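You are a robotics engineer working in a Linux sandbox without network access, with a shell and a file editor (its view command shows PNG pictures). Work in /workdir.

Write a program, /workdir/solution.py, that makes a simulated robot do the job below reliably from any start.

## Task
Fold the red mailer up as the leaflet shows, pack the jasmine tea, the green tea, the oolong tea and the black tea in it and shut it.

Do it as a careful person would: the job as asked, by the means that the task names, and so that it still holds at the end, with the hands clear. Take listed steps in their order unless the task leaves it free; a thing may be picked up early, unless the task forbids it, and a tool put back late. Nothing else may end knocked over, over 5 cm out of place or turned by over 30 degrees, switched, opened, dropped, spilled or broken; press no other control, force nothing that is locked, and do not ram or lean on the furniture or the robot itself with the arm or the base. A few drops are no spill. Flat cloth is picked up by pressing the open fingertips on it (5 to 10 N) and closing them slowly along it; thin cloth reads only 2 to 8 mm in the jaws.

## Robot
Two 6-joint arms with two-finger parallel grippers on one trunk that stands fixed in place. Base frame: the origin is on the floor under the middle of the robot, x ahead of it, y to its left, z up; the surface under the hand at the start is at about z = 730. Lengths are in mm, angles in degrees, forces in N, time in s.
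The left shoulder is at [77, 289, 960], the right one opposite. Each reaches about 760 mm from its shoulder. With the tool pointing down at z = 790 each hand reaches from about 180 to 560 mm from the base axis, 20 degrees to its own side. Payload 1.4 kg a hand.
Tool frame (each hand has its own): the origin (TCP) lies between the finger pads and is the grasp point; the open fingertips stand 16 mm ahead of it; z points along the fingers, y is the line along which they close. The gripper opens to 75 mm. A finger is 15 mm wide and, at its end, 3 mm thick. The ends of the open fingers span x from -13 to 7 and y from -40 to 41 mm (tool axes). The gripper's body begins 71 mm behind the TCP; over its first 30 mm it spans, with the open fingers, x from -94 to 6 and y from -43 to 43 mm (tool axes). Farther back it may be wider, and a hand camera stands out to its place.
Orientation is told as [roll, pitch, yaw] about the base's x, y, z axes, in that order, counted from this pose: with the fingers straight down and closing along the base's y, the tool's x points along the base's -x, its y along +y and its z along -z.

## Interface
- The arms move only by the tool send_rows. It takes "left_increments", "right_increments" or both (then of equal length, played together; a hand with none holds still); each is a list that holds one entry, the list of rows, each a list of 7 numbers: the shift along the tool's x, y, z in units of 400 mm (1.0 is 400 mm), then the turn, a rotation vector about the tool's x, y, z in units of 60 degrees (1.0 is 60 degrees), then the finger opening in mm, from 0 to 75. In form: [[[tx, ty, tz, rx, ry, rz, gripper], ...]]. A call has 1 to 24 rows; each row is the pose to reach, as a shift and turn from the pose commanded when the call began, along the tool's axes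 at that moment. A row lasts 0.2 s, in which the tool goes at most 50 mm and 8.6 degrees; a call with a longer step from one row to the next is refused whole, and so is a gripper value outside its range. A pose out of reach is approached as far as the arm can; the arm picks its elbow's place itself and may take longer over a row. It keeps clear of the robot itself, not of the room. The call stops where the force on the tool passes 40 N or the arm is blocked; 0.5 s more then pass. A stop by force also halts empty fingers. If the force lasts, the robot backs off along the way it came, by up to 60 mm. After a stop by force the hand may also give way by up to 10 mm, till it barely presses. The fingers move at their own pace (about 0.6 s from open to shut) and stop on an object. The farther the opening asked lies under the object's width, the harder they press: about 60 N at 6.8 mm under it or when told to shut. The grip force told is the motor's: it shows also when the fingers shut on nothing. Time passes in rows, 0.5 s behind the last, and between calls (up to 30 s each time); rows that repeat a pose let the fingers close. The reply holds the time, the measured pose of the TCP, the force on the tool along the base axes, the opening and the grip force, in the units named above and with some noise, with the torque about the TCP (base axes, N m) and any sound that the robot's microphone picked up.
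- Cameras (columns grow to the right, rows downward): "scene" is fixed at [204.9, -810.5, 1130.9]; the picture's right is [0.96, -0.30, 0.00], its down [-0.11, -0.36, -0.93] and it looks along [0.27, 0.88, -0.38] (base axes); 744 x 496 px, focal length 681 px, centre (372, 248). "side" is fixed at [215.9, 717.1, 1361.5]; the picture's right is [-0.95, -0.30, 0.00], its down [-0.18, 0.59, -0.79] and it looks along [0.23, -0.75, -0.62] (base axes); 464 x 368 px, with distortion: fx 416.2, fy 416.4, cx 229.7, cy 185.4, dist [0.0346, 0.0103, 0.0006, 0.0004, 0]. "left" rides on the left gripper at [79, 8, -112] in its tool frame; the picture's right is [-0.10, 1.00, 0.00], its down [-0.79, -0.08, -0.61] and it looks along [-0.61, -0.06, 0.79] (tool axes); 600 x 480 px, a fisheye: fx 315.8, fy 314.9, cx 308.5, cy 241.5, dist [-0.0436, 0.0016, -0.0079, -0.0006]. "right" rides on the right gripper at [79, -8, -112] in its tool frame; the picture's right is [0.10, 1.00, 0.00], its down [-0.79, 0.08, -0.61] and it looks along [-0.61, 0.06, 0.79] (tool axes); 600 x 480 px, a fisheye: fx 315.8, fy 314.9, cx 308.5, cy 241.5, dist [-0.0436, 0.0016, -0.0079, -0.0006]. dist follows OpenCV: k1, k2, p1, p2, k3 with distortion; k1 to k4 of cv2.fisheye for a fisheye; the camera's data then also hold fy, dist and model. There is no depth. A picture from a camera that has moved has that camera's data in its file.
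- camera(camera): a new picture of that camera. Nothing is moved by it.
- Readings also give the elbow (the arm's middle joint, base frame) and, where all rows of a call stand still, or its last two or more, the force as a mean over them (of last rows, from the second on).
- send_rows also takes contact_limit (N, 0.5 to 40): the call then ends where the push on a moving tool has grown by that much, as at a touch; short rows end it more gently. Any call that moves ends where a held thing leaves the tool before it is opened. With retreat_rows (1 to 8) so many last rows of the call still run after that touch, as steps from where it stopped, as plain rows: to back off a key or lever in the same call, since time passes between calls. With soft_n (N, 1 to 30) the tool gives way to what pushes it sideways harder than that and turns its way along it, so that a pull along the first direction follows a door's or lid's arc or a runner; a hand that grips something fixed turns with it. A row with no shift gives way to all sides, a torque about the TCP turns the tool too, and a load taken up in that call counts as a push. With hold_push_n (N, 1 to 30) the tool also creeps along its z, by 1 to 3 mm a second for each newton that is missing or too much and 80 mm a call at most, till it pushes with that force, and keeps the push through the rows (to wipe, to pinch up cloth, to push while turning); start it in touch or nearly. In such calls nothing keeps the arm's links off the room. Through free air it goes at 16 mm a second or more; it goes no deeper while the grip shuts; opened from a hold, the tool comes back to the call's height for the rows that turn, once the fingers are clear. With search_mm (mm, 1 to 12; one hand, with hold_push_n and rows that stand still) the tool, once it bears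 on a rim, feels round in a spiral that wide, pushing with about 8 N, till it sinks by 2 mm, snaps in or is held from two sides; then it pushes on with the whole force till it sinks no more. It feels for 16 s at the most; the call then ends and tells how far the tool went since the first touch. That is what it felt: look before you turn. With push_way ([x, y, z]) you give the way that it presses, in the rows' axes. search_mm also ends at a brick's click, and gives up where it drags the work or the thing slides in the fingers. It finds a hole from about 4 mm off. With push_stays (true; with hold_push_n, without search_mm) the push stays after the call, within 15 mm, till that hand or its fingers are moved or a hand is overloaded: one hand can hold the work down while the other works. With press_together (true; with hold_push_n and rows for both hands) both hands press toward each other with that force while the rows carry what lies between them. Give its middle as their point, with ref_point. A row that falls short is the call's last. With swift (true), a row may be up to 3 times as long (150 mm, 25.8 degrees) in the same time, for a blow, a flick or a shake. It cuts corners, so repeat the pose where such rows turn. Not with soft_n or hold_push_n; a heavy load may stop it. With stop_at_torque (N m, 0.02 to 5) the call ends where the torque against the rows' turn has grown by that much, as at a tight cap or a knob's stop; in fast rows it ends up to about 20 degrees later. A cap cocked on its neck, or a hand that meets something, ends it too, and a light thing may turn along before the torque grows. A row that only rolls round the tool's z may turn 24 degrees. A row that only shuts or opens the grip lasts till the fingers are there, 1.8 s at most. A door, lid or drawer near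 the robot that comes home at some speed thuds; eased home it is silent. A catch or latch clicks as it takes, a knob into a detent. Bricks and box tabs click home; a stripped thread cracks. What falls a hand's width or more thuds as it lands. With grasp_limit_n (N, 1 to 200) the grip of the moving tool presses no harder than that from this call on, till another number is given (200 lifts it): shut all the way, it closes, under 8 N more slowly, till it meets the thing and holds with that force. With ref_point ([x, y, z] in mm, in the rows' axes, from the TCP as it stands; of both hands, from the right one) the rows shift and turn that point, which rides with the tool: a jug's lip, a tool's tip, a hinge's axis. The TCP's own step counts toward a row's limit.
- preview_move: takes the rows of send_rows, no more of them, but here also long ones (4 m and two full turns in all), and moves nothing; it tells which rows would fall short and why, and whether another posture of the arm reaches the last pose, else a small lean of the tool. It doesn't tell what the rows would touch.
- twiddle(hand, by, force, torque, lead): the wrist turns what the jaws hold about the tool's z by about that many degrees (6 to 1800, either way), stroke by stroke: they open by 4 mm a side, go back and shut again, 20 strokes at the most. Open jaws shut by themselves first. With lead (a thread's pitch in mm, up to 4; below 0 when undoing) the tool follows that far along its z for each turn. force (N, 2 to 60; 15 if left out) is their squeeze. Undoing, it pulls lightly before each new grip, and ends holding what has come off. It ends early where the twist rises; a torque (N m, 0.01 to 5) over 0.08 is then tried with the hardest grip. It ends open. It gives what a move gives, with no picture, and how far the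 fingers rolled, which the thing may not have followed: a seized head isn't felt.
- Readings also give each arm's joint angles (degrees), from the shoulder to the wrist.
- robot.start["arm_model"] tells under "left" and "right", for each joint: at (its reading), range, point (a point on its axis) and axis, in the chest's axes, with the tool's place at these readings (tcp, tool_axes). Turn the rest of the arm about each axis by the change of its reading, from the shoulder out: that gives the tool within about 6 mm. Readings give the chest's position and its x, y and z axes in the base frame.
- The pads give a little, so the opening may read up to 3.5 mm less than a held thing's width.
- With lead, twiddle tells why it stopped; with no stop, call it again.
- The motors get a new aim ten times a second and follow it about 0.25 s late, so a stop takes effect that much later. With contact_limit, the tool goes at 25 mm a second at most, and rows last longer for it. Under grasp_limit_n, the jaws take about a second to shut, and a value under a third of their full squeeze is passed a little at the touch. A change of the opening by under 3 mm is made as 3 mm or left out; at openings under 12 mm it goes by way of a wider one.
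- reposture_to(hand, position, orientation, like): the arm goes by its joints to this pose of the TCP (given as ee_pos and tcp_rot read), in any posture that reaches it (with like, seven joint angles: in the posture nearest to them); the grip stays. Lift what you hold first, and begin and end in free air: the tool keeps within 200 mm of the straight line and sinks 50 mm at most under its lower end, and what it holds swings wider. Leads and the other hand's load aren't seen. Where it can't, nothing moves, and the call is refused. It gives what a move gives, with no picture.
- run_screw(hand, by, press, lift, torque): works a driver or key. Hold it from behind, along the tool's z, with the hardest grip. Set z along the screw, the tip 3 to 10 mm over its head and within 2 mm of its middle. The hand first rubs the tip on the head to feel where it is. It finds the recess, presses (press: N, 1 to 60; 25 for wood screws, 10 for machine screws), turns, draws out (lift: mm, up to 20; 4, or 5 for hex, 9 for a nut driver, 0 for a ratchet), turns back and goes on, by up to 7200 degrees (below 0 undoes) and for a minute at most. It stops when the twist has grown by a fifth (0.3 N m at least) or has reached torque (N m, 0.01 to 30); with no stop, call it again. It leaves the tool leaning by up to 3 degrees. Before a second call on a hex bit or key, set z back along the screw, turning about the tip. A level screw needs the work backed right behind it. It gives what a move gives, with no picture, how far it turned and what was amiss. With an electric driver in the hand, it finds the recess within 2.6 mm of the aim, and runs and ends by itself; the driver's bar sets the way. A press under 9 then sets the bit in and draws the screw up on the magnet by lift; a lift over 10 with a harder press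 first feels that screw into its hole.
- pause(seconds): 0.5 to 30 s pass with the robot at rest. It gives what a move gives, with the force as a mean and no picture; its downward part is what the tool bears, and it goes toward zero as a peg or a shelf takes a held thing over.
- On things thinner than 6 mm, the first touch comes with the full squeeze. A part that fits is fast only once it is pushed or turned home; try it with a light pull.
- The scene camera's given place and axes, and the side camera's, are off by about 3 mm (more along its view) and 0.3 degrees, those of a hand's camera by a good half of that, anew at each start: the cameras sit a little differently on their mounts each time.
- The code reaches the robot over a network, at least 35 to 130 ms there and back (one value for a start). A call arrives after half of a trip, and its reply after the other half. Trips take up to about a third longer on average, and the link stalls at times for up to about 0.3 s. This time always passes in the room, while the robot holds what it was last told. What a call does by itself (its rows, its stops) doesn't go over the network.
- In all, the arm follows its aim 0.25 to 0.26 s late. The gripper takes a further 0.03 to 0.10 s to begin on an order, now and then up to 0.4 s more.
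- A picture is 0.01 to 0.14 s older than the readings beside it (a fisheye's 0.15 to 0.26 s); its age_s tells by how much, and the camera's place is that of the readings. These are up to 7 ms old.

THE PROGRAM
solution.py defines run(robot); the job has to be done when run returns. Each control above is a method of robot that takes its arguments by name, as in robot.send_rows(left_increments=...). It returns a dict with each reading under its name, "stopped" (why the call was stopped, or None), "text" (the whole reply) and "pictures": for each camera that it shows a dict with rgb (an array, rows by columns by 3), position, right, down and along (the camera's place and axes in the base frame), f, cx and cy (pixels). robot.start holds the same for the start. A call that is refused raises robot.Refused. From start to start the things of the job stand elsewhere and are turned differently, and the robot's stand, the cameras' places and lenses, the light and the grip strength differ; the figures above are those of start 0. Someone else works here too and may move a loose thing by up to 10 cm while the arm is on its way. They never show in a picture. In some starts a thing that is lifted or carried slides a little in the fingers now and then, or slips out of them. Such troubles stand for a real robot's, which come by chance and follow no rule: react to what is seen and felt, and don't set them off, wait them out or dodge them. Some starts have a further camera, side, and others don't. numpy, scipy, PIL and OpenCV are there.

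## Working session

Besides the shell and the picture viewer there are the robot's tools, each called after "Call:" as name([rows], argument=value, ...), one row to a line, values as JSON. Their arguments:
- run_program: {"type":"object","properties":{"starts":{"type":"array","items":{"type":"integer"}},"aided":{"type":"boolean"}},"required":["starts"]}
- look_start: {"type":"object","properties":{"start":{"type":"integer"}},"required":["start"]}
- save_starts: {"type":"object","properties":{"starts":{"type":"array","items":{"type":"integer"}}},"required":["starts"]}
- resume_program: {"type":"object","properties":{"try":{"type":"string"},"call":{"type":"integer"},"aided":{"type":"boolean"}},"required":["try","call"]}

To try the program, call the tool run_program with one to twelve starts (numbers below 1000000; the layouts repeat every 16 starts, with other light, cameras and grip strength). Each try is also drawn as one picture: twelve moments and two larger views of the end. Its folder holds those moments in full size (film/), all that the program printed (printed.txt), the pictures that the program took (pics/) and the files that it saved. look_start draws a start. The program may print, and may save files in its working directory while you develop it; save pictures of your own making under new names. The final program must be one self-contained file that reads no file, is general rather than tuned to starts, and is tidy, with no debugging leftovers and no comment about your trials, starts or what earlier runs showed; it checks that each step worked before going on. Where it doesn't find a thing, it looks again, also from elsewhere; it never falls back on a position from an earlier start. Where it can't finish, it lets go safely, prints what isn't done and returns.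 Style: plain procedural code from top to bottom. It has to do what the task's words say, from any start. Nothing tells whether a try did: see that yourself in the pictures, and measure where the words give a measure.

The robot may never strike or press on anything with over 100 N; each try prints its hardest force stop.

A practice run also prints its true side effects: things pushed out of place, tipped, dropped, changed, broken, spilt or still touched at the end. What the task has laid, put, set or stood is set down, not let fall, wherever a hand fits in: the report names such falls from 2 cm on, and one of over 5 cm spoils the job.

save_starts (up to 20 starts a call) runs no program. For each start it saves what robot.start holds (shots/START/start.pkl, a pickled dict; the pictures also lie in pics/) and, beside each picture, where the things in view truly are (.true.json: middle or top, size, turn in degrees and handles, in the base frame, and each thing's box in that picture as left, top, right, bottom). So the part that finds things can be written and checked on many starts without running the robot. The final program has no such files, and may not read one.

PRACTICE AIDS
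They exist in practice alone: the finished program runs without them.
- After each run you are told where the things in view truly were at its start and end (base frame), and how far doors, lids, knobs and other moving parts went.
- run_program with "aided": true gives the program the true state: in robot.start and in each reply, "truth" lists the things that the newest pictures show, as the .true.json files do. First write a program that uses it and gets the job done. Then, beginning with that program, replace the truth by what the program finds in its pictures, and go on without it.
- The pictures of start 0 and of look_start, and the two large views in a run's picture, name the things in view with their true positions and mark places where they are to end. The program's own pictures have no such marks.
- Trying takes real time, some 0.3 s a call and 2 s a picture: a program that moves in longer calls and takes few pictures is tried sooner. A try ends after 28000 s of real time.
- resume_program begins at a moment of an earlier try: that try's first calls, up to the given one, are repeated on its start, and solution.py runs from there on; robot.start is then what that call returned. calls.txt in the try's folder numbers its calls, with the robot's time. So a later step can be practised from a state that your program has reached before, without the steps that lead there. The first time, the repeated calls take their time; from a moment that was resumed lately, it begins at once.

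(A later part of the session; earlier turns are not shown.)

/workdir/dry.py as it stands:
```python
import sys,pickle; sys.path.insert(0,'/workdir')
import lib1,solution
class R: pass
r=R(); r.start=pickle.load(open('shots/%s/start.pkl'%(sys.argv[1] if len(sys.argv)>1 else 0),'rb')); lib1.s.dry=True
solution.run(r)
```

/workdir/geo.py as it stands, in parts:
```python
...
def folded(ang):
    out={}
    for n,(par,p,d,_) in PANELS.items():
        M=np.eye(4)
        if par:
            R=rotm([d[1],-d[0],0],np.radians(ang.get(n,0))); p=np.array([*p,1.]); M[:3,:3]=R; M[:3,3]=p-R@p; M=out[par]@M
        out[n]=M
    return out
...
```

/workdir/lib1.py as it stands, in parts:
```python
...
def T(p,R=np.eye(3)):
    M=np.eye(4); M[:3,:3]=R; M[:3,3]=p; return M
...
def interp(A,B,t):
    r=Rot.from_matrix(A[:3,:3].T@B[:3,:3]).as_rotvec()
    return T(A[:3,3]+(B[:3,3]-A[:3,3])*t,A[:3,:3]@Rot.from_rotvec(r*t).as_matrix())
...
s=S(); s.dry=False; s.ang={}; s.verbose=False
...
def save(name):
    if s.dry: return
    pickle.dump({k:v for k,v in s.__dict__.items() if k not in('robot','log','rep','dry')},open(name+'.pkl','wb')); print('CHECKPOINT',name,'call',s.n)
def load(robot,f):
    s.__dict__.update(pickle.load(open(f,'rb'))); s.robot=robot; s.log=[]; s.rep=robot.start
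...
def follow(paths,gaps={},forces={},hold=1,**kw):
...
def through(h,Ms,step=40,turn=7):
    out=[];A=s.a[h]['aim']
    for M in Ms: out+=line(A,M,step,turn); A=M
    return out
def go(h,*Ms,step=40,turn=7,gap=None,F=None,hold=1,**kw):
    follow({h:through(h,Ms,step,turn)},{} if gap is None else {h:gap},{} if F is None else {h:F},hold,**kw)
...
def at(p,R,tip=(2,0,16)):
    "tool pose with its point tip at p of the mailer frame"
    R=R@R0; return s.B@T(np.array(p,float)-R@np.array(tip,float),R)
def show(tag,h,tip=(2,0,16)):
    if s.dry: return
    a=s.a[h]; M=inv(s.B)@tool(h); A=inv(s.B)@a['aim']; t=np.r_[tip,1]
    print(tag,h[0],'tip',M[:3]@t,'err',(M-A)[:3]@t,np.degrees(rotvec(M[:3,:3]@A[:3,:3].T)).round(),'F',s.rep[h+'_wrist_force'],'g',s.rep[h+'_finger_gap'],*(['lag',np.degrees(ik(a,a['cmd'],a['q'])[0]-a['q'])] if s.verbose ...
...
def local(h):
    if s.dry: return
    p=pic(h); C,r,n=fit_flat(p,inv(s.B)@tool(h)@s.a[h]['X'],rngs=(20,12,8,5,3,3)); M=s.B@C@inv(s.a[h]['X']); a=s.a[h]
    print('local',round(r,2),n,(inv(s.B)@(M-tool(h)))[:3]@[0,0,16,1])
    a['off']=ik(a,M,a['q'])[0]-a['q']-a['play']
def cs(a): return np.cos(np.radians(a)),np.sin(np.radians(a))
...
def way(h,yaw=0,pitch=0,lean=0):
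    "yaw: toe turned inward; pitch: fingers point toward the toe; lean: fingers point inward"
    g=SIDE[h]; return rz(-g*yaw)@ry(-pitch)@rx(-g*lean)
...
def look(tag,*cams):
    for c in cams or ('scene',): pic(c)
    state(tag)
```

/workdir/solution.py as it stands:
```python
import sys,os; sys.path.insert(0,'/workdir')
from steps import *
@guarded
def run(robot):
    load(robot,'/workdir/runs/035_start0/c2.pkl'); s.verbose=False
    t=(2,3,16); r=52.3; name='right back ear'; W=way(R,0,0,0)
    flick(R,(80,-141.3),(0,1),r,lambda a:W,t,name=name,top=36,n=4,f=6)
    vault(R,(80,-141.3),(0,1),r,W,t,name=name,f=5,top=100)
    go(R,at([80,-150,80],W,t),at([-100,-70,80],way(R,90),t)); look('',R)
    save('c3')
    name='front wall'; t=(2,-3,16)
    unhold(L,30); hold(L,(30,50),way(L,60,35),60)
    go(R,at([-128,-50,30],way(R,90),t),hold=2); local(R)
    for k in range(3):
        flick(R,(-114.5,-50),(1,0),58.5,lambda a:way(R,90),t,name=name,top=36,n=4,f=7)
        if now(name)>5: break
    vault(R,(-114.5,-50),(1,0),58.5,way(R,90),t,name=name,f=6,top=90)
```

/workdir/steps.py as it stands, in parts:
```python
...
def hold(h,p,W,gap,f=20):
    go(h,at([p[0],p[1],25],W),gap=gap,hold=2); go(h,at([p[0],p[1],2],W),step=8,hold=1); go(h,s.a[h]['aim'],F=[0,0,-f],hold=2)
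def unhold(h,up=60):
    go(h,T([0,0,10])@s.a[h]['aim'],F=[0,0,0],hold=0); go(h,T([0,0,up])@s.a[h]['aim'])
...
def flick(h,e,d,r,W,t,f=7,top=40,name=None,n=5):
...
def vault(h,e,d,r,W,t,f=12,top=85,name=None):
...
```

```bash
cd /workdir; sed -i 's/hold(L,(30,50),way(L,60,35),60)/hold(L,(35,60),way(L,85,42),70)/' solution.py; python3 dry.py 0 | grep -E 'marg|ERR'
```

```text
    ['right'] marg 11 clear 39 [24. 80. 20. 80. 90. 22.] {'plat': 170, 'tab': 50}
    ['right'] marg 17 clear 29 [ 46.  30. 103.  47.  90. -46.] {'plat': 102, 'tab': 75}
    ['right'] marg 46 clear 1 [ 44.  43.  92.  45.  90. -48.] {'plat': 94, 'tab': 54}
    ['right'] marg 49 clear 7 [ 50.  34. 106.  39.  90. -41.] {'plat': 64, 'tab': 55}
```

Call:
resume_program(try="035_start0", call=39, aided=true)

```text
start 0: the program ran to its end; ended at 97 s after 44 calls; force stops 0; side effects: present is still touched; present back is still touched; picture: runs/036_start0/film.png
truly, at the start (base frame, mm): red mailer middle [413.0, -2.0, 731.0], turned -88.0 degrees; jasmine tea middle [325.0, 313.0, 740.0], turned -120.0 degrees; red mailer inside top [417.0, -2.0, 732.0], turned -88.0 degrees; green tea middle [300.0, -216.0, 740.0], turned 145.0 degrees; oolong tea middle [523.0, 220.0, 740.0], turned 164.0 degrees; black tea middle [454.0, -304.0, 740.0], turned 18.0 degrees; red mailer right inner wall middle [420.0, -187.0, 731.0], turned to 0.0 degrees (shut 90.0, open 0.0); red mailer right front ear middle [333.0, -119.0, 731.0], turned to -0.0 degrees (shut 90.0, open 0.0); red mailer right wall top middle [419.0, -155.0, 731.0], turned to 0.0 degrees (shut 90.0, open 0.0); red mailer right outer wall middle [418.0, -123.0, 731.0], turned to -0.0 degrees (shut 90.0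, open 0.0); red mailer left front ear middle [325.0, 109.0, 731.0], turned to -0.0 degrees (shut 90.0, open 0.0); red mailer left outer wall middle [408.0, 119.0, 731.0], turned to -0.0 degrees (shut 90.0, open 0.0); red mailer front wall middle [328.0, -5.0, 731.0], turned to 0.0 degrees (shut 90.0, open 0.0); red mailer left wall top middle [407.0, 151.0, 731.0], turned to 0.0 degrees (shut 90.0, open 0.0); red mailer left inner wall middle [406.0, 183.0, 731.0], turned to 0.0 degrees (shut 90.0, open 0.0); red mailer right back ear middle [501.0, -113.0, 731.0], turned to 0.0 degrees (shut 90.0, open 0.0)
truly, at the end (base frame, mm): red mailer middle [419.0, -5.0, 731.0], turned -86.0 degrees; jasmine tea middle [325.0, 313.0, 740.0], turned -120.0 degrees; red mailer inside top [423.0, -4.0, 732.0], turned -86.0 degrees; green tea middle [300.0, -216.0, 740.0], turned 145.0 degrees; oolong tea middle [523.0, 220.0, 740.0], turned 164.0 degrees; black tea middle [454.0, -304.0, 740.0], turned 18.0 degrees; red mailer left outer wall middle [410.0, 116.0, 731.0], turned to 0.0 degrees (shut 90.0, open 0.0); red mailer front wall middle [334.0, -11.0, 732.0], turned to 0.7 degrees (shut 90.0, open 0.0); red mailer left back ear middle [495.0, 115.0, 731.0], turned to 0.0 degrees (shut 90.0, open 0.0); red mailer left wall top middle [408.0, 148.0, 731.0], turned to -0.0 degrees (shut 90.0, open 0.0); red mailer right front ear middle [343.0, -124.0, 732.0], turned to 0.0 degrees (shut 90.0, open 0.0); red mailer back wall middle [504.0, 1.0, 731.0], turned to -0.0 degrees (shut 90.0, open 0.0); red mailer left inner wall middle [406.0, 180.0, 731.0], turned to -0.0 degrees (shut 90.0, open 0.0); red mailer left front ear middle [327.0, 103.0, 732.0], turned to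 0.0 degrees (shut 90.0, open 0.0); red mailer right outer wall middle [427.0, -126.0, 731.0], turned to 0.0 degrees (shut 90.0, open 0.0); red mailer left lid wing middle [582.0, 111.0, 731.0], turned to 0.0 degrees (shut 90.0, open 0.0)
truly, parts that move: red mailer right inner wall turns from 90 (shut) to 0 (open) degrees: 0 at the start, 0 to 0 on the way, -0 at the end; red mailer right front ear turns from 90 (shut) to 0 (open) degrees: -0 at the start, -0 to -0 on the way, 0 at the end; red mailer right wall top turns from 90 (shut) to 0 (open) degrees: 0 at the start, 0 to 0 on the way, -0 at the end; red mailer right outer wall turns from 90 (shut) to 0 (open) degrees: -0 at the start, -0 to -0 on the way, 0 at the end; red mailer left front ear turns from 90 (shut) to 0 (open) degrees: -0 at the start, -0 to -0 on the way, 0 at the end; red mailer left outer wall turns from 90 (shut) to 0 (open) degrees: -0 at the start, -0 to -0 on the way, 0 at the end; red mailer front wall turns from 90 (shut) to 0 (open) degrees: 0 at the start, 0 to 0.7 on the way, 0.7 at the end; red mailer left wall top turns from 90 (shut) to 0 (open) degrees: 0 at the start, 0 to 0 on the way, -0 at the end
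flick 36 ang 36.6 [ 0.2  9.5 33.7] rest 12.9
vault 18 31.7 [ 0.8  5.7 18.6]
vault 45 49.9 [ 1.  16.1 34.4]
vault 100.0 102.1 [ 0.8 53.6 26.4]
rest 49.8
 T 413.0 -2.0 -88.0  {'rbe': 49.8}
CHECKPOINT c3 call 53
local 0.13 97 [ -8.2 -20.5  -4.1]
flick 36 ang 0.3 [42.4 15.1 42.5] rest 0.3
flick 36 ang 0.6 [41.4 13.6 43.1] rest 0.6
flick 36 ang 0.4 [39.  12.5 42.5] rest 0.4
vault 18 0.7 [26.3  9.8 27.7]
vault 45 0.7 [21.8  0.5 37.4]
    ['right'] marg 44 clear 1 [ 44.  43.  92.  45.  90. -48.] {'plat': 94, 'tab': 54}
ERR hands too close
end T 419.0 -5.0 -86.0  {'fw': 0.7, 'rbe': 49.8}
```

```bash
cd /workdir
cat >> steps.py <<'E'
def shut(h,f=200,n=3): go(h,s.a[h]['aim'],gap=0,hold=n,grasp_limit_n=f)
def on(panel,ang,p): return (folded(ang)[panel]@np.r_[p,1,1])[:3]
E
cat > solution.py <<'E'
import sys,os; sys.path.insert(0,'/workdir')
from steps import *
@guarded
def run(robot):
    load(robot,'/workdir/runs/036_start0/c3.pkl'); s.verbose=False
    W=way(R,0,5,0); g=(88,-128)
    go(R,at([-40,-110,90],way(R,30)),at([88,-112,70],W),gap=60); unhold(L,30); hold(L,(-10,30),way(L,85,42),70)
    go(R,at([88,-112,20],W),step=15,hold=1)
    follow({R:through(R,[at([88,-89,24],W)],step=4)},gaps={R:np.linspace(60,12,6)},hold=1); shut(R,10)
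    show('grip',R); look('grip',R,'scene')
    for A in ([8,15,22,30],[40,50,60],[70,80,88]):
        follow({R:[at(on('bearR',{'back':a,'bearR':90},g),way(R,0,np.interp(a,[0,30,90],[5,10,48])),(0,0,3)) for a in A]},hold=1)
        show(A[-1],R); look(A[-1],'scene')
    shut(R,200); save('c4')
    s.ang={'back':88,'bearR':90}
    unhold(L,30); W=way(L,90,45)
    go(L,at([-10,150,80],W),at([56,165,110],W),gap=60,hold=2); look('pre',L,'scene')
    go(L,at([56,95,85],W),step=15,hold=2); shut(L); show('wing',L); look('wing',L,'scene')
    go(R,s.a[R]['aim'],gap=40,hold=1); go(R,T([-30,-10,60])@s.a[R]['aim']); look('free',L,'scene')
    hold(R,(-40,-60),way(R,80,40),50,15); look('held',L,'scene'); save('c5')
    for A in ([98,108],[118,128],[138,148],[156,163]):
        follow({L:[at(np.r_[56,95,85]+58.7*np.r_[cs(a)[0],0,cs(a)[1]-1],W) for a in A]},hold=1)
        show(A[-1],L); look(A[-1],'scene')
E
python3 dry.py 0 | grep -E 'marg|ERR'
```

```text
    ['right'] marg 40 clear 29 [ 35.  33. 128. -23. 114.  24.] {'plat': 99, 'tab': 33}
    ['right'] marg 41 clear 29 [ 35.  33. 128. -23. 114.  24.] {'plat': 99, 'tab': 33}
```

```bash
cd /workdir; ls; cat solution.py; echo ------; cat steps.py; echo ------
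```

```text
__pycache__
dry.py
geo.py
kin0.py
lib0.py
lib1.py
pics
runs
shots
solution.py
start0
steps.py
tmp
vis0.py
import sys,os; sys.path.insert(0,'/workdir')
from steps import *
@guarded
def run(robot):
    load(robot,'/workdir/runs/036_start0/c3.pkl'); s.verbose=False
    W=way(R,0,5,0); g=(88,-128)
    go(R,at([-40,-110,90],way(R,30)),at([88,-112,70],W),gap=60); unhold(L,30); hold(L,(-10,30),way(L,85,42),70)
    go(R,at([88,-112,20],W),step=15,hold=1)
    follow({R:through(R,[at([88,-89,24],W)],step=4)},gaps={R:np.linspace(60,12,6)},hold=1); shut(R,10)
    show('grip',R); look('grip',R,'scene')
    for A in ([8,15,22,30],[40,50,60],[70,80,88]):
        follow({R:[at(on('bearR',{'back':a,'bearR':90},g),way(R,0,np.interp(a,[0,30,90],[5,10,48])),(0,0,3)) for a in A]},hold=1)
        show(A[-1],R); look(A[-1],'scene')
    shut(R,200); save('c4')
    s.ang={'back':88,'bearR':90}
    unhold(L,30); W=way(L,90,45)
    go(L,at([-10,150,80],W),at([56,165,110],W),gap=60,hold=2); look('pre',L,'scene')
    go(L,at([56,95,85],W),step=15,hold=2); shut(L); show('wing',L); look('wing',L,'scene')
    go(R,s.a[R]['aim'],gap=40,hold=1); go(R,T([-30,-10,60])@s.a[R]['aim']); look('free',L,'scene')
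    hold(R,(-40,-60),way(R,80,40),50,15); look('held',L,'scene'); save('c5')
    for A in ([98,108],[118,128],[138,148],[156,163]):
        follow({L:[at(np.r_[56,95,85]+58.7*np.r_[cs(a)[0],0,cs(a)[1]-1],W) for a in A]},hold=1)
        show(A[-1],L); look(A[-1],'scene')
------
from lib1 import *
L,R='left','right'
def hold(h,p,W,gap,f=20):
    go(h,at([p[0],p[1],25],W),gap=gap,hold=2); go(h,at([p[0],p[1],2],W),step=8,hold=1); go(h,s.a[h]['aim'],F=[0,0,-f],hold=2)
def unhold(h,up=60):
    go(h,T([0,0,10])@s.a[h]['aim'],F=[0,0,0],hold=0); go(h,T([0,0,up])@s.a[h]['aim'])
def stroke(h,edge,d,r,W,t,f=7,top=45,loc=True):
    "edge: point of the free edge; d: inward direction"
    e=np.r_[edge,0.]; d=np.r_[d,0.]; z=np.array([0,0,1.]); D=s.B[:3,:3]@d
    go(h,at(e-8*d+6*z,W,t),step=15,hold=2)
    if loc: local(h)
    go(h,at(e-6*d,W,t),step=3,hold=2,F=[0,0,-1])
    go(h,at(e,W,t),step=3,hold=3,F=f*D-z)
    A=np.arange(9,top+1,9)
    follow({h:[at(e+d*r*(1-cs(a)[0])+z*(r*cs(a)[1]+min(a,30)*.2),W,t) for a in A]},forces={h:[f*(D*cs(a)[0]-z*cs(a)[1]) for a in A]},hold=0)
    go(h,at(e-d*15+z*r*cs(top)[1],W,t),F=[0,0,0],step=15)
def now(n): return s.truth.get('red mailer '+n,{}).get('now',np.nan)
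def guarded(main):
    def run(robot):
        try: main(robot)
        except RuntimeError as e: print('ERR',e); look('end',L,R,'scene')
    return run
def tipat(h,t): return (inv(s.B)@tool(h))[:3]@np.r_[t,1]
def lag(h): a=s.a[h]; return np.degrees(ik(a,a['cmd'],a['q'])[0]-a['q']).round(2).tolist()
def jerr(h): a=s.a[h]; q=a['q']+a['off']+a['play']; return np.degrees(ik(a,a['aim'],q)[0]-q).round(2).tolist()
Z=np.array([0,0,1.])
def flick(h,e,d,r,W,t,f=7,top=40,name=None,n=5):
    "e: point of the free edge, d: inward direction (mailer frame); W(a): attitude at flap angle a"
    e=np.r_[e,0.]; d=np.r_[d,0.]; D=s.B[:3,:3]@d
    go(h,at(e-14*d+12*Z,W(0),t),gap=0,F=[0,0,0],hold=1)
    go(h,at(e-10*d,W(0),t),step=6,hold=1,F=[0,0,-2])
    go(h,at(e+d,W(0),t),step=3,hold=2,F=f*D-2*Z); b=tipat(h,t)
    A=np.linspace(0,top,n+1)[1:]
    follow({h:[at(e+d+d*r*(1-cs(a)[0])+Z*(r*cs(a)[1]+2),W(a),t) for a in A]},forces={h:[f*D*cs(a)[0]+Z*(2-.6*f*cs(a)[1]) for a in A]},hold=0)
    k=now(name); p=tipat(h,t)
    go(h,at(e-d*12+Z*r*cs(top)[1],W(top),t),F=[0,0,0],step=15,hold=0)
    print('flick',top,'ang',k,p-b,'rest',now(name))
def vault(h,e,d,r,W,t,f=12,top=85,name=None):
    e=np.r_[e,0.]; d=np.r_[d,0.]; D=s.B[:3,:3]@d
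    go(h,at(e-14*d+12*Z,W,t),gap=0,F=[0,0,0],hold=1)
    go(h,at(e-10*d,W,t),step=6,hold=1,F=[0,0,-2])
    go(h,at(e+d,W,t),step=3,hold=2,F=f*D-2*Z); b=tipat(h,t)
    for A in ([6,12,18],[24,30,37,45],np.linspace(55,top,3)):
        follow({h:[at(e+d+d*r*(1-cs(a)[0])+Z*(np.interp(a,[0,45,90],[1,.9,.6])*r*cs(a)[1]+2),W,t) for a in A]},forces={h:[np.interp(a,[15,60],[f,1])*(D*cs(a)[0]-.7*Z*cs(a)[1])+Z*np.interp(a,[15,45],[1.5,0]) for a in A]},hold=0)
        print('vault',A[-1],now(name),tipat(h,t)-b)
    go(h,at(e-d*5+Z*r*.7,W,t),F=[0,0,0],step=15,hold=0)
    print('rest',now(name))
def shut(h,f=200,n=3): go(h,s.a[h]['aim'],gap=0,hold=n,grasp_limit_n=f)
def on(panel,ang,p): return (folded(ang)[panel]@np.r_[p,1,1])[:3]
------
```

```bash
cd /workdir; cat lib1.py; echo ------; cat geo.py; echo -----; cat kin0.py
```

```text
import numpy as np, pickle, time, cv2
from scipy.spatial.transform import Rotation as Rot
from kin0 import *
from vis0 import *
from geo import *
np.set_printoptions(precision=1,suppress=True,linewidth=200)
R0=np.diag([-1.,1,-1]); HANDS=('left','right'); inv=np.linalg.inv
def rpy(r,p,y): return Rot.from_euler('xyz',[r,p,y],degrees=True).as_matrix()@R0
def T(p,R=np.eye(3)):
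    M=np.eye(4); M[:3,:3]=R; M[:3,3]=p; return M
def pose(rep,h): return T(rep[h+'_ee_pos'],rpy(*rep[h+'_tcp_rot']))
def angles(M): return Rot.from_matrix(M[:3,:3]@R0).as_euler('xyz',degrees=True)
def interp(A,B,t):
    r=Rot.from_matrix(A[:3,:3].T@B[:3,:3]).as_rotvec()
    return T(A[:3,3]+(B[:3,3]-A[:3,3])*t,A[:3,:3]@Rot.from_rotvec(r*t).as_matrix())
def dist(A,B): return np.linalg.norm(A[:3,3]-B[:3,3]),np.degrees(Rot.from_matrix(A[:3,:3].T@B[:3,:3]).magnitude())
LAG=np.radians([.37,1.25,.95,.85,.9,.85]); KP=np.array([80,80,80,10,10,10.]); PLAY=np.radians([.22,0,0,0,.1,.2])
def drag(a,q):
    M,J,P=fk(a,q,True); pts=[((P[1]+P[2])/2,1,1.2),((P[2]+P[3])/2,2,1.0),(P[4],3,.8),(M[:3]@[-35,0,-110,1],5,1.0)]
    g=[sum(m*np.cross(J[3:,i],p-P[i])[2]/102 for p,k,m in pts if i<=k) for i in range(6)]
    return np.radians([.4,.35,.3,.9,.95,1.]+np.abs(g)*[0,.1,.11,.25,1,0])
class S: pass
s=S(); s.dry=False; s.ang={}; s.verbose=False
def init(robot):
    s.robot=robot; s.rep=robot.start; s.log=[]; s.a={}; s.obs=[]; s.truth={}; s.n=0
    for h in HANDS:
        a=s.a[h]=arm(robot.start,h); a.update(cmd=pose(s.rep,h),gap=75,off=np.zeros(6),dir=np.zeros(6),F=np.zeros(3),play=np.zeros(6))
        a['q']=joints(s.rep,h); a['X']=inv(pose(s.rep,h))@campose(robot.start['pictures'][h])
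    note(s.rep)
    for h in HANDS: s.a[h]['aim']=tool(h)
def save(name):
    if s.dry: return
    pickle.dump({k:v for k,v in s.__dict__.items() if k not in('robot','log','rep','dry')},open(name+'.pkl','wb')); print('CHECKPOINT',name,'call',s.n)
def load(robot,f):
    s.__dict__.update(pickle.load(open(f,'rb'))); s.robot=robot; s.log=[]; s.rep=robot.start
def call(name,**kw):
    r=getattr(s.robot,name)(**kw); s.n+=1
    for t in r.get('truth') or []: s.truth[t['name']]=t
    if name!='camera': note(r)
    return r
def note(r):
    s.rep=r
    for h in HANDS:
        a=s.a[h]; q=ik(a,pose(r,h),joints(r,h))[0]; a['play']=np.clip(a['play']-(q-a['q']),-PLAY,PLAY); a['q']=q
    for l in r['text'].split('\n'):
        if not (l.startswith(('left_','right_','clock','chest')) or 'allow a turn' in l): print('  !',s.n,l)
def tool(h):
    a=s.a[h]; return fk(a,a['q']+a['off']+a['play'])
def sync(h,M):
    call('reposture_to',hand=h,position=M[:3,3].tolist(),orientation=angles(M).tolist()); a=s.a[h]; a['cmd']=M.copy(); a['aim']=tool(h)
def send(cmds,gaps,**kw):
    n=len(next(iter(cmds.values()))); rows={h:[] for h in cmds}; last={h:s.a[h]['cmd'] for h in cmds}
    for i in range(n):
        m=max(int(np.ceil(max(dist(last[h],cmds[h][i])[0]/48,dist(last[h],cmds[h][i])[1]/8.3,1e-6))) for h in cmds)
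        for h in cmds:
            rows[h]+=[(interp(last[h],cmds[h][i],(k+1)/m),gaps[h][i]) for k in range(m)]; last[h]=cmds[h][i]
    n=len(rows[h])
    for i in range(0,n,24):
        args={}
        for h in cmds:
            out=[]
            for M,g in rows[h][i:i+24]:
                D=inv(s.a[h]['cmd'])@M
                out.append([*(D[:3,3]/400).tolist(),*(Rot.from_matrix(D[:3,:3]).as_rotvec(degrees=True)/60).tolist(),float(g)])
            args[h+'_increments']=[out]
        r=call('send_rows',**args,**kw)
        for h in cmds: s.a[h]['cmd'],s.a[h]['gap']=rows[h][i:i+24][-1]
        if r['stopped'] or 'short by' in r['text']: raise RuntimeError('stopped')
def follow(paths,gaps={},forces={},hold=1,**kw):
    cmds={};G={};Q={h:[] for h in paths};QC={h:[] for h in paths};marg=99; n=max(len(p) for p in paths.values())
    for h,P in paths.items():
        a=s.a[h]; P=list(P)+[P[-1]]*(n-len(P)+hold); q=a['q']+a['off']+a['play']; ref=q.copy(); cmds[h]=[]
        F=np.array(forces.get(h,a['F']),float)
        F=np.array([a['F']+(F-a['F'])*min(1,(i+1)/n) for i in range(len(P))]) if F.ndim==1 else np.array(list(F)+[F[-1]]*(len(P)-len(F)))
        g=gaps.get(h,a['gap']); G[h]=[g]*len(P) if np.isscalar(g) else list(g)+[g[-1]]*(len(P)-len(g))
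        if np.any(a['F']): ref=ik(a,a['aim'],q)[0]
        for M,f in zip(P,F):
            q,e=ik(a,M,q)
            if e>.5: raise RuntimeError(f'{h} no IK {M[:3,3]}')
            d=q-ref; mv=np.abs(d)>np.radians(.12); a['dir']=np.where(mv,np.sign(d),a['dir']*(.6 if len(cmds[h])<n else 1)); ref=np.where(mv,q,ref)
            qc=q-a['off']+a['dir']*(drag(a,q)+PLAY)+fk(a,q,True)[1][:3].T@f/1000/KP
            m=np.degrees(np.minimum(qc-a['rng'][:,0],a['rng'][:,1]-qc))
            if m.min()<1.5 and not s.dry: raise RuntimeError(f'{h} joint limit {np.degrees(qc)} at {M[:3,3]}')
            cmds[h].append(fk(a,qc)); Q[h].append(q); QC[h].append(qc); marg=min(marg,m.min())
        a['aim']=P[-1]; a['F']=F[-1]
    cl=[];pg={}
    for i in range(len(P)):
        b={k:balls(s.a[k],Q[k][i],G[k][i]) if k in Q else balls(s.a[k],s.a[k]['q']+s.a[k]['off'],s.a[k]['gap']) for k in HANDS}
        bc={k:balls(s.a[k],QC[k][i],G[k][i]) if k in Q else balls(s.a[k],s.a[k]['q'],s.a[k]['gap']) for k in HANDS}
        cl.append(min(apart(*b.values()),apart(*bc.values())))
        for k in Q:
            for n_,d in panel_gap((b[k][:,:3]-s.B[:3,3])@s.B[:3,:3],b[k][:,3],s.ang).items():
                if d.min()<min(3,pg.get(n_,9)): pg[n_]=round(d.min())
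            pg['plat']=min(pg.get('plat',999),round((np.hypot(np.maximum(b[k][:,0]-170,0),np.maximum(b[k][:,2]-850,0))-b[k][:,3]).min()))
            pg['tab']=min(pg.get('tab',999),round((b[k][:,2]-730-b[k][:,3])[b[k][:,3]>4].min()))
    if (s.dry and (marg<12 or min(cl)<30 or pg['plat']<20 or pg['tab']<6 or s.verbose)) or min(cl)<15: print('   ',list(paths),'marg %.0f clear %.0f'%(marg,min(cl)),np.degrees(q).round(),pg)
    if s.dry:
        for h in Q: s.a[h]['q']=Q[h][-1]-s.a[h]['off']; s.a[h]['gap']=G[h][-1]
        return
    if min(cl)<3: raise RuntimeError('hands too close')
    send(cmds,G,**kw)
def line(A,B,step=40,turn=7):
    d,r=dist(A,B); n=max(1,int(np.ceil(max(d/step,r/turn)))); return [interp(A,B,(i+1)/n) for i in range(n)]
def through(h,Ms,step=40,turn=7):
    out=[];A=s.a[h]['aim']
    for M in Ms: out+=line(A,M,step,turn); A=M
    return out
def go(h,*Ms,step=40,turn=7,gap=None,F=None,hold=1,**kw):
    follow({h:through(h,Ms,step,turn)},{} if gap is None else {h:gap},{} if F is None else {h:F},hold,**kw)
def settle(h,tol=1.,n=4):
    if s.dry: return
    a=s.a[h]
    for k in range(n):
        M=tool(h)
        if np.linalg.norm((M-a['aim'])[:3]@[0,0,16,1])<tol and dist(M,a['aim'])[1]<1: break
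        q=a['q']+a['off']+a['play']; d=ik(a,a['aim'],q)[0]-q; qc=ik(a,a['cmd'],a['q'])[0]; lag=qc-a['q']
        mv=np.abs(d)>np.radians(.06); sg=np.sign(d)
        new=np.where(sg*lag>LAG*.5,lag+d,d+sg*(LAG*.8+PLAY))
        a['dir']=np.where(mv,sg,a['dir'])
        send({h:[fk(a,a['q']+np.where(mv,new,lag*.7))]*2},{h:[a['gap']]*2})
def pic(c): return None if s.dry else call('camera',camera=c)['pictures'][c]
def calibrate():
    "joint offsets of both arms and the blank's place from all sightings"
    def res(x):
        B=frame(x[12],x[13],x[14]); r=[x[:12]/np.radians(2)]
        for c,q,C in s.obs:
            if c in HANDS:
                k=HANDS.index(c)*6; D=inv(fk(s.a[c],q+x[k:k+6]))@B@C@inv(s.a[c]['X']); w=(1,.006)
            else: D=inv(q)@B@C; w=(3,.005)
            r+=[D[:3,3]/w[0],rotvec(D[:3,:3])/w[1]]
        return np.concatenate(r)
    from scipy.optimize import least_squares
    o=least_squares(res,np.r_[s.a['left']['off'],s.a['right']['off'],s.B[:2,3],np.degrees(np.arctan2(s.B[1,0],s.B[0,0]))]); x=o.x
    s.a['left']['off']=x[:6]; s.a['right']['off']=x[6:12]; s.B=frame(*x[12:])
    print('calib',np.degrees(x[:12]),x[12:],'rms',np.sqrt(np.mean(o.fun**2)).round(2))
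def sight(c,p=None):
    p=p or pic(c); C0=campose(p) if c not in HANDS else tool(c)@s.a[c]['X']
    C,r,n=fit_flat(p,inv(s.B)@C0)
    if c in HANDS and s.verbose: print('sight',c,round(r,2),n,'tip diff',(C@inv(s.a[c]['X'])-inv(s.B)@tool(c))[:3]@[0,0,16,1])
    s.obs.append((c,s.a[c]['q']+s.a[c]['play'] if c in HANDS else C0,C))
def rz(a): return rotm([0,0,1],np.radians(a))
def rx(a): return rotm([1,0,0],np.radians(a))
def ry(a): return rotm([0,1,0],np.radians(a))
def at(p,R,tip=(2,0,16)):
    "tool pose with its point tip at p of the mailer frame"
    R=R@R0; return s.B@T(np.array(p,float)-R@np.array(tip,float),R)
def show(tag,h,tip=(2,0,16)):
    if s.dry: return
    a=s.a[h]; M=inv(s.B)@tool(h); A=inv(s.B)@a['aim']; t=np.r_[tip,1]
    print(tag,h[0],'tip',M[:3]@t,'err',(M-A)[:3]@t,np.degrees(rotvec(M[:3,:3]@A[:3,:3].T)).round(),'F',s.rep[h+'_wrist_force'],'g',s.rep[h+'_finger_gap'],*(['lag',np.degrees(ik(a,a['cmd'],a['q'])[0]-a['q'])] if s.verbose else []))
def state(tag=''):
    if s.dry: return print(tag)
    m=s.truth.get('red mailer',{})
    print(tag,'T',*(m.get('centre') or [0,0,0])[:2],m.get('yaw'),m.get('tilt') or '',{''.join(w[0] for w in n.split()[2:])+('k' if 'tuck' in n else ''):t['now'] for n,t in s.truth.items() if abs(t.get('now',0))>.5})
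def local(h):
    if s.dry: return
    p=pic(h); C,r,n=fit_flat(p,inv(s.B)@tool(h)@s.a[h]['X'],rngs=(20,12,8,5,3,3)); M=s.B@C@inv(s.a[h]['X']); a=s.a[h]
    print('local',round(r,2),n,(inv(s.B)@(M-tool(h)))[:3]@[0,0,16,1])
    a['off']=ik(a,M,a['q'])[0]-a['q']-a['play']
def cs(a): return np.cos(np.radians(a)),np.sin(np.radians(a))
SIDE={'left':1,'right':-1}
def way(h,yaw=0,pitch=0,lean=0):
    "yaw: toe turned inward; pitch: fingers point toward the toe; lean: fingers point inward"
    g=SIDE[h]; return rz(-g*yaw)@ry(-pitch)@rx(-g*lean)
def outer_tip(h,gap=75): return (2,SIDE[h]*gap/2,16)
def look(tag,*cams):
    for c in cams or ('scene',): pic(c)
    state(tag)
------
import numpy as np
from kin0 import *
def both(half): return half+[(u,-v) for u,v in half[::-1]]
PANELS={'floor':(None,None,None,both([(-56,92),(56,92)])),
 'front':('floor',(-56,0),(-1,0),both([(-56,90),(-114.5,90),(-114.5,10),(-111.5,7),(-104.5,2)])),
 'back':('floor',(56,0),(1,0),both([(56,90),(114.7,90)])),
 'lid':('back',(114.7,0),(1,0),both([(114.7,83.3),(224,83.3)])),
 'tuck':('lid',(224,0),(1,0),both([(224,78.5),(258,78.5),(265,77),(272,72.5),(276,66),(277.5,58)]))}
for n,g in(('L',1),('R',-1)):
    m=lambda P,k=1:[(k*u,g*v) for u,v in P]
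    ear=[(59,89),(112.5,89),(111,116),(97,141.3),(62,141.3),(59,138)]
    PANELS['fear'+n]=('front',(0,89*g),(0,g),m(ear,-1)); PANELS['bear'+n]=('back',(0,89*g),(0,g),m(ear))
    PANELS['outer'+n]=('floor',(0,92*g),(0,g),m([(-57,92),(57,92),(57,150.5),(-57,150.5)]))
    PANELS['top'+n]=('outer'+n,(0,150.5*g),(0,g),m([(-55,150.5),(55,150.5),(55,156.3),(-55,156.3)]))
    PANELS['inner'+n]=('top'+n,(0,156.3*g),(0,g),m([(-53.5,156.3),(53.5,156.3),(50.7,213.3),(-50.7,213.3)]))
    PANELS['wing'+n]=('lid',(0,82*g),(0,g),m([(118.5,82),(120,93),(125,103),(135,114),(148,123.5),(163,132.5),(202.5,132.5),(218.5,84),(218.5,82)]))
def folded(ang):
    out={}
    for n,(par,p,d,_) in PANELS.items():
        M=np.eye(4)
        if par:
            R=rotm([d[1],-d[0],0],np.radians(ang.get(n,0))); p=np.array([*p,1.]); M[:3,:3]=R; M[:3,3]=p-R@p; M=out[par]@M
        out[n]=M
    return out
def panel_gap(pts,rad,ang):
    "least distance from balls (mailer frame) to each panel"
    out={}
    for n,M in folded(ang).items():
        q=(pts-M[:3,3])@M[:3,:3]; A=np.array(PANELS[n][3],float); E=np.roll(A,-1,0)-A; D=q[:,None,:2]-A
        t=np.clip((D*E).sum(2)/(E*E).sum(1),0,1); d=np.linalg.norm(D-t[...,None]*E,axis=2).min(1)
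        y=D[...,1]; cross=((y<0)!=(y-E[:,1]<0))&(D[...,0]<E[:,0]*y/np.where(E[:,1]==0,1,E[:,1]))
        d[cross.sum(1)%2==1]=0
        out[n]=np.hypot(d,q[:,2]-1)-1-rad
    return out
FINGER=np.array([(5.5,14.5),(-1.5,14.5),(5,5),(-10,5),(4,-5),(-8,-5),(-18,-5),(3,-15),(-12,-15),(-26,-15),(2,-27),(-18,-27),(-38,-27),(0,-39),(-25,-39),(-55,-39),(-2,-51),(-25,-51),(-50,-51),(-75,-48),(-95,-51)])
def hand_balls(gap):
    t=(3+(14.5-FINGER[:,1])*.28)/2; t=np.minimum(t,np.interp(FINGER[:,0],[-95,-50],[6,11]))
    out=[np.c_[FINGER[:,0],g*(gap/2+t),FINGER[:,1],t] for g in(-1,1)]
    out.append([(x,y,-76,16) for x in(-80,-56,-32,-8) for y in(-30,0,30)]+[(-72,0,-98,18)]+[(-44,0,z,31) for z in(-100,-125,-150)]+[(15,0,-122,8),(45,0,-122,8),(85,0,-120,22)])
    out.append([(x,g*max(54-gap/2,30),-78,8) for x in(-6,-82) for g in(-1,1)])
    return np.vstack(out)
def balls(a,q,gap):
    M,J,P=fk(a,q,True); b=hand_balls(gap); o=J[3:,4]*np.sign(J[3:,4]@(P[4]-P[5]))
    arm_=[(*(P[4]+o*k),31) for k in(-35,-5,20)]+[(*(P[3]+(P[2]-P[3])*k),42) for k in(0,.2,.4,.6,.8,1)]+[(*((P[3]+P[4])/2),35)]
    return np.vstack([np.c_[b[:,:3]@M[:3,:3].T+M[:3,3],b[:,3]],arm_])
def apart(A,B): return (np.linalg.norm(A[:,None,:3]-B[None,:,:3],axis=2)-A[:,None,3]-B[None,:,3]).min()
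-----
import numpy as np
from scipy.spatial.transform import Rotation as Rot
J6=[0,1,3,4,5,6]
def rotm(a,t):
    K=np.array([[0,-a[2],a[1]],[a[2],0,-a[0]],[-a[1],a[0],0]]); return np.eye(3)+np.sin(t)*K+(1-np.cos(t))*K@K
def rotvec(R):
    v=np.array([R[2,1]-R[1,2],R[0,2]-R[2,0],R[1,0]-R[0,1]])/2; s=np.linalg.norm(v); c=(np.trace(R)-1)/2
    if s<1e-9: return v
    return v/s*np.arctan2(s,c)
def arm(start,h):
    m=start['arm_model'][h]; c=np.array([0,0,960.])
    ax=np.array(m['axis'])[J6]; ax/=np.linalg.norm(ax,axis=1)[:,None]
    U,_,V=np.linalg.svd(np.array(m['tool_axes']).T); M=np.eye(4); M[:3,:3]=U@V; M[:3,3]=m['tcp']+c
    return dict(at=np.radians(m['at'])[J6],rng=np.radians(m['range'])[J6],pt=np.array(m['point'])[J6]+c,ax=ax,M=M)
def fk(a,q,jac=False):
    R=np.eye(3); t=np.zeros(3); A=[];P=[]
    for i in range(6):
        A.append(R@a['ax'][i]); P.append(R@a['pt'][i]+t)
        r=rotm(a['ax'][i],q[i]-a['at'][i]); t=t+R@(a['pt'][i]-r@a['pt'][i]); R=R@r
    M=np.eye(4); M[:3,:3]=R@a['M'][:3,:3]; M[:3,3]=R@a['M'][:3,3]+t
    if not jac: return M
    A=np.array(A);P=np.array(P)
    return M,np.vstack([np.cross(A,M[:3,3]-P).T,A.T]),P
def ik(a,M,q,lim=False):
    q=np.array(q,float); W=np.array([1,1,1,200,200,200.])
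    for it in range(40):
        F,J,_=fk(a,q,True); e=np.r_[M[:3,3]-F[:3,3],rotvec(M[:3,:3]@F[:3,:3].T)]*W
        if np.abs(e).max()<.01: break
        J=J*W[:,None]; d=np.linalg.solve(J.T@J+np.eye(6)*4,J.T@e); q+=d*min(1,.4/np.abs(d).max())
        if lim: q=np.clip(q,a['rng'][:,0],a['rng'][:,1])
    return q,np.abs(e).max()
def joints(rep,h): return np.radians(rep[h+'_joint angles'])[J6]
```

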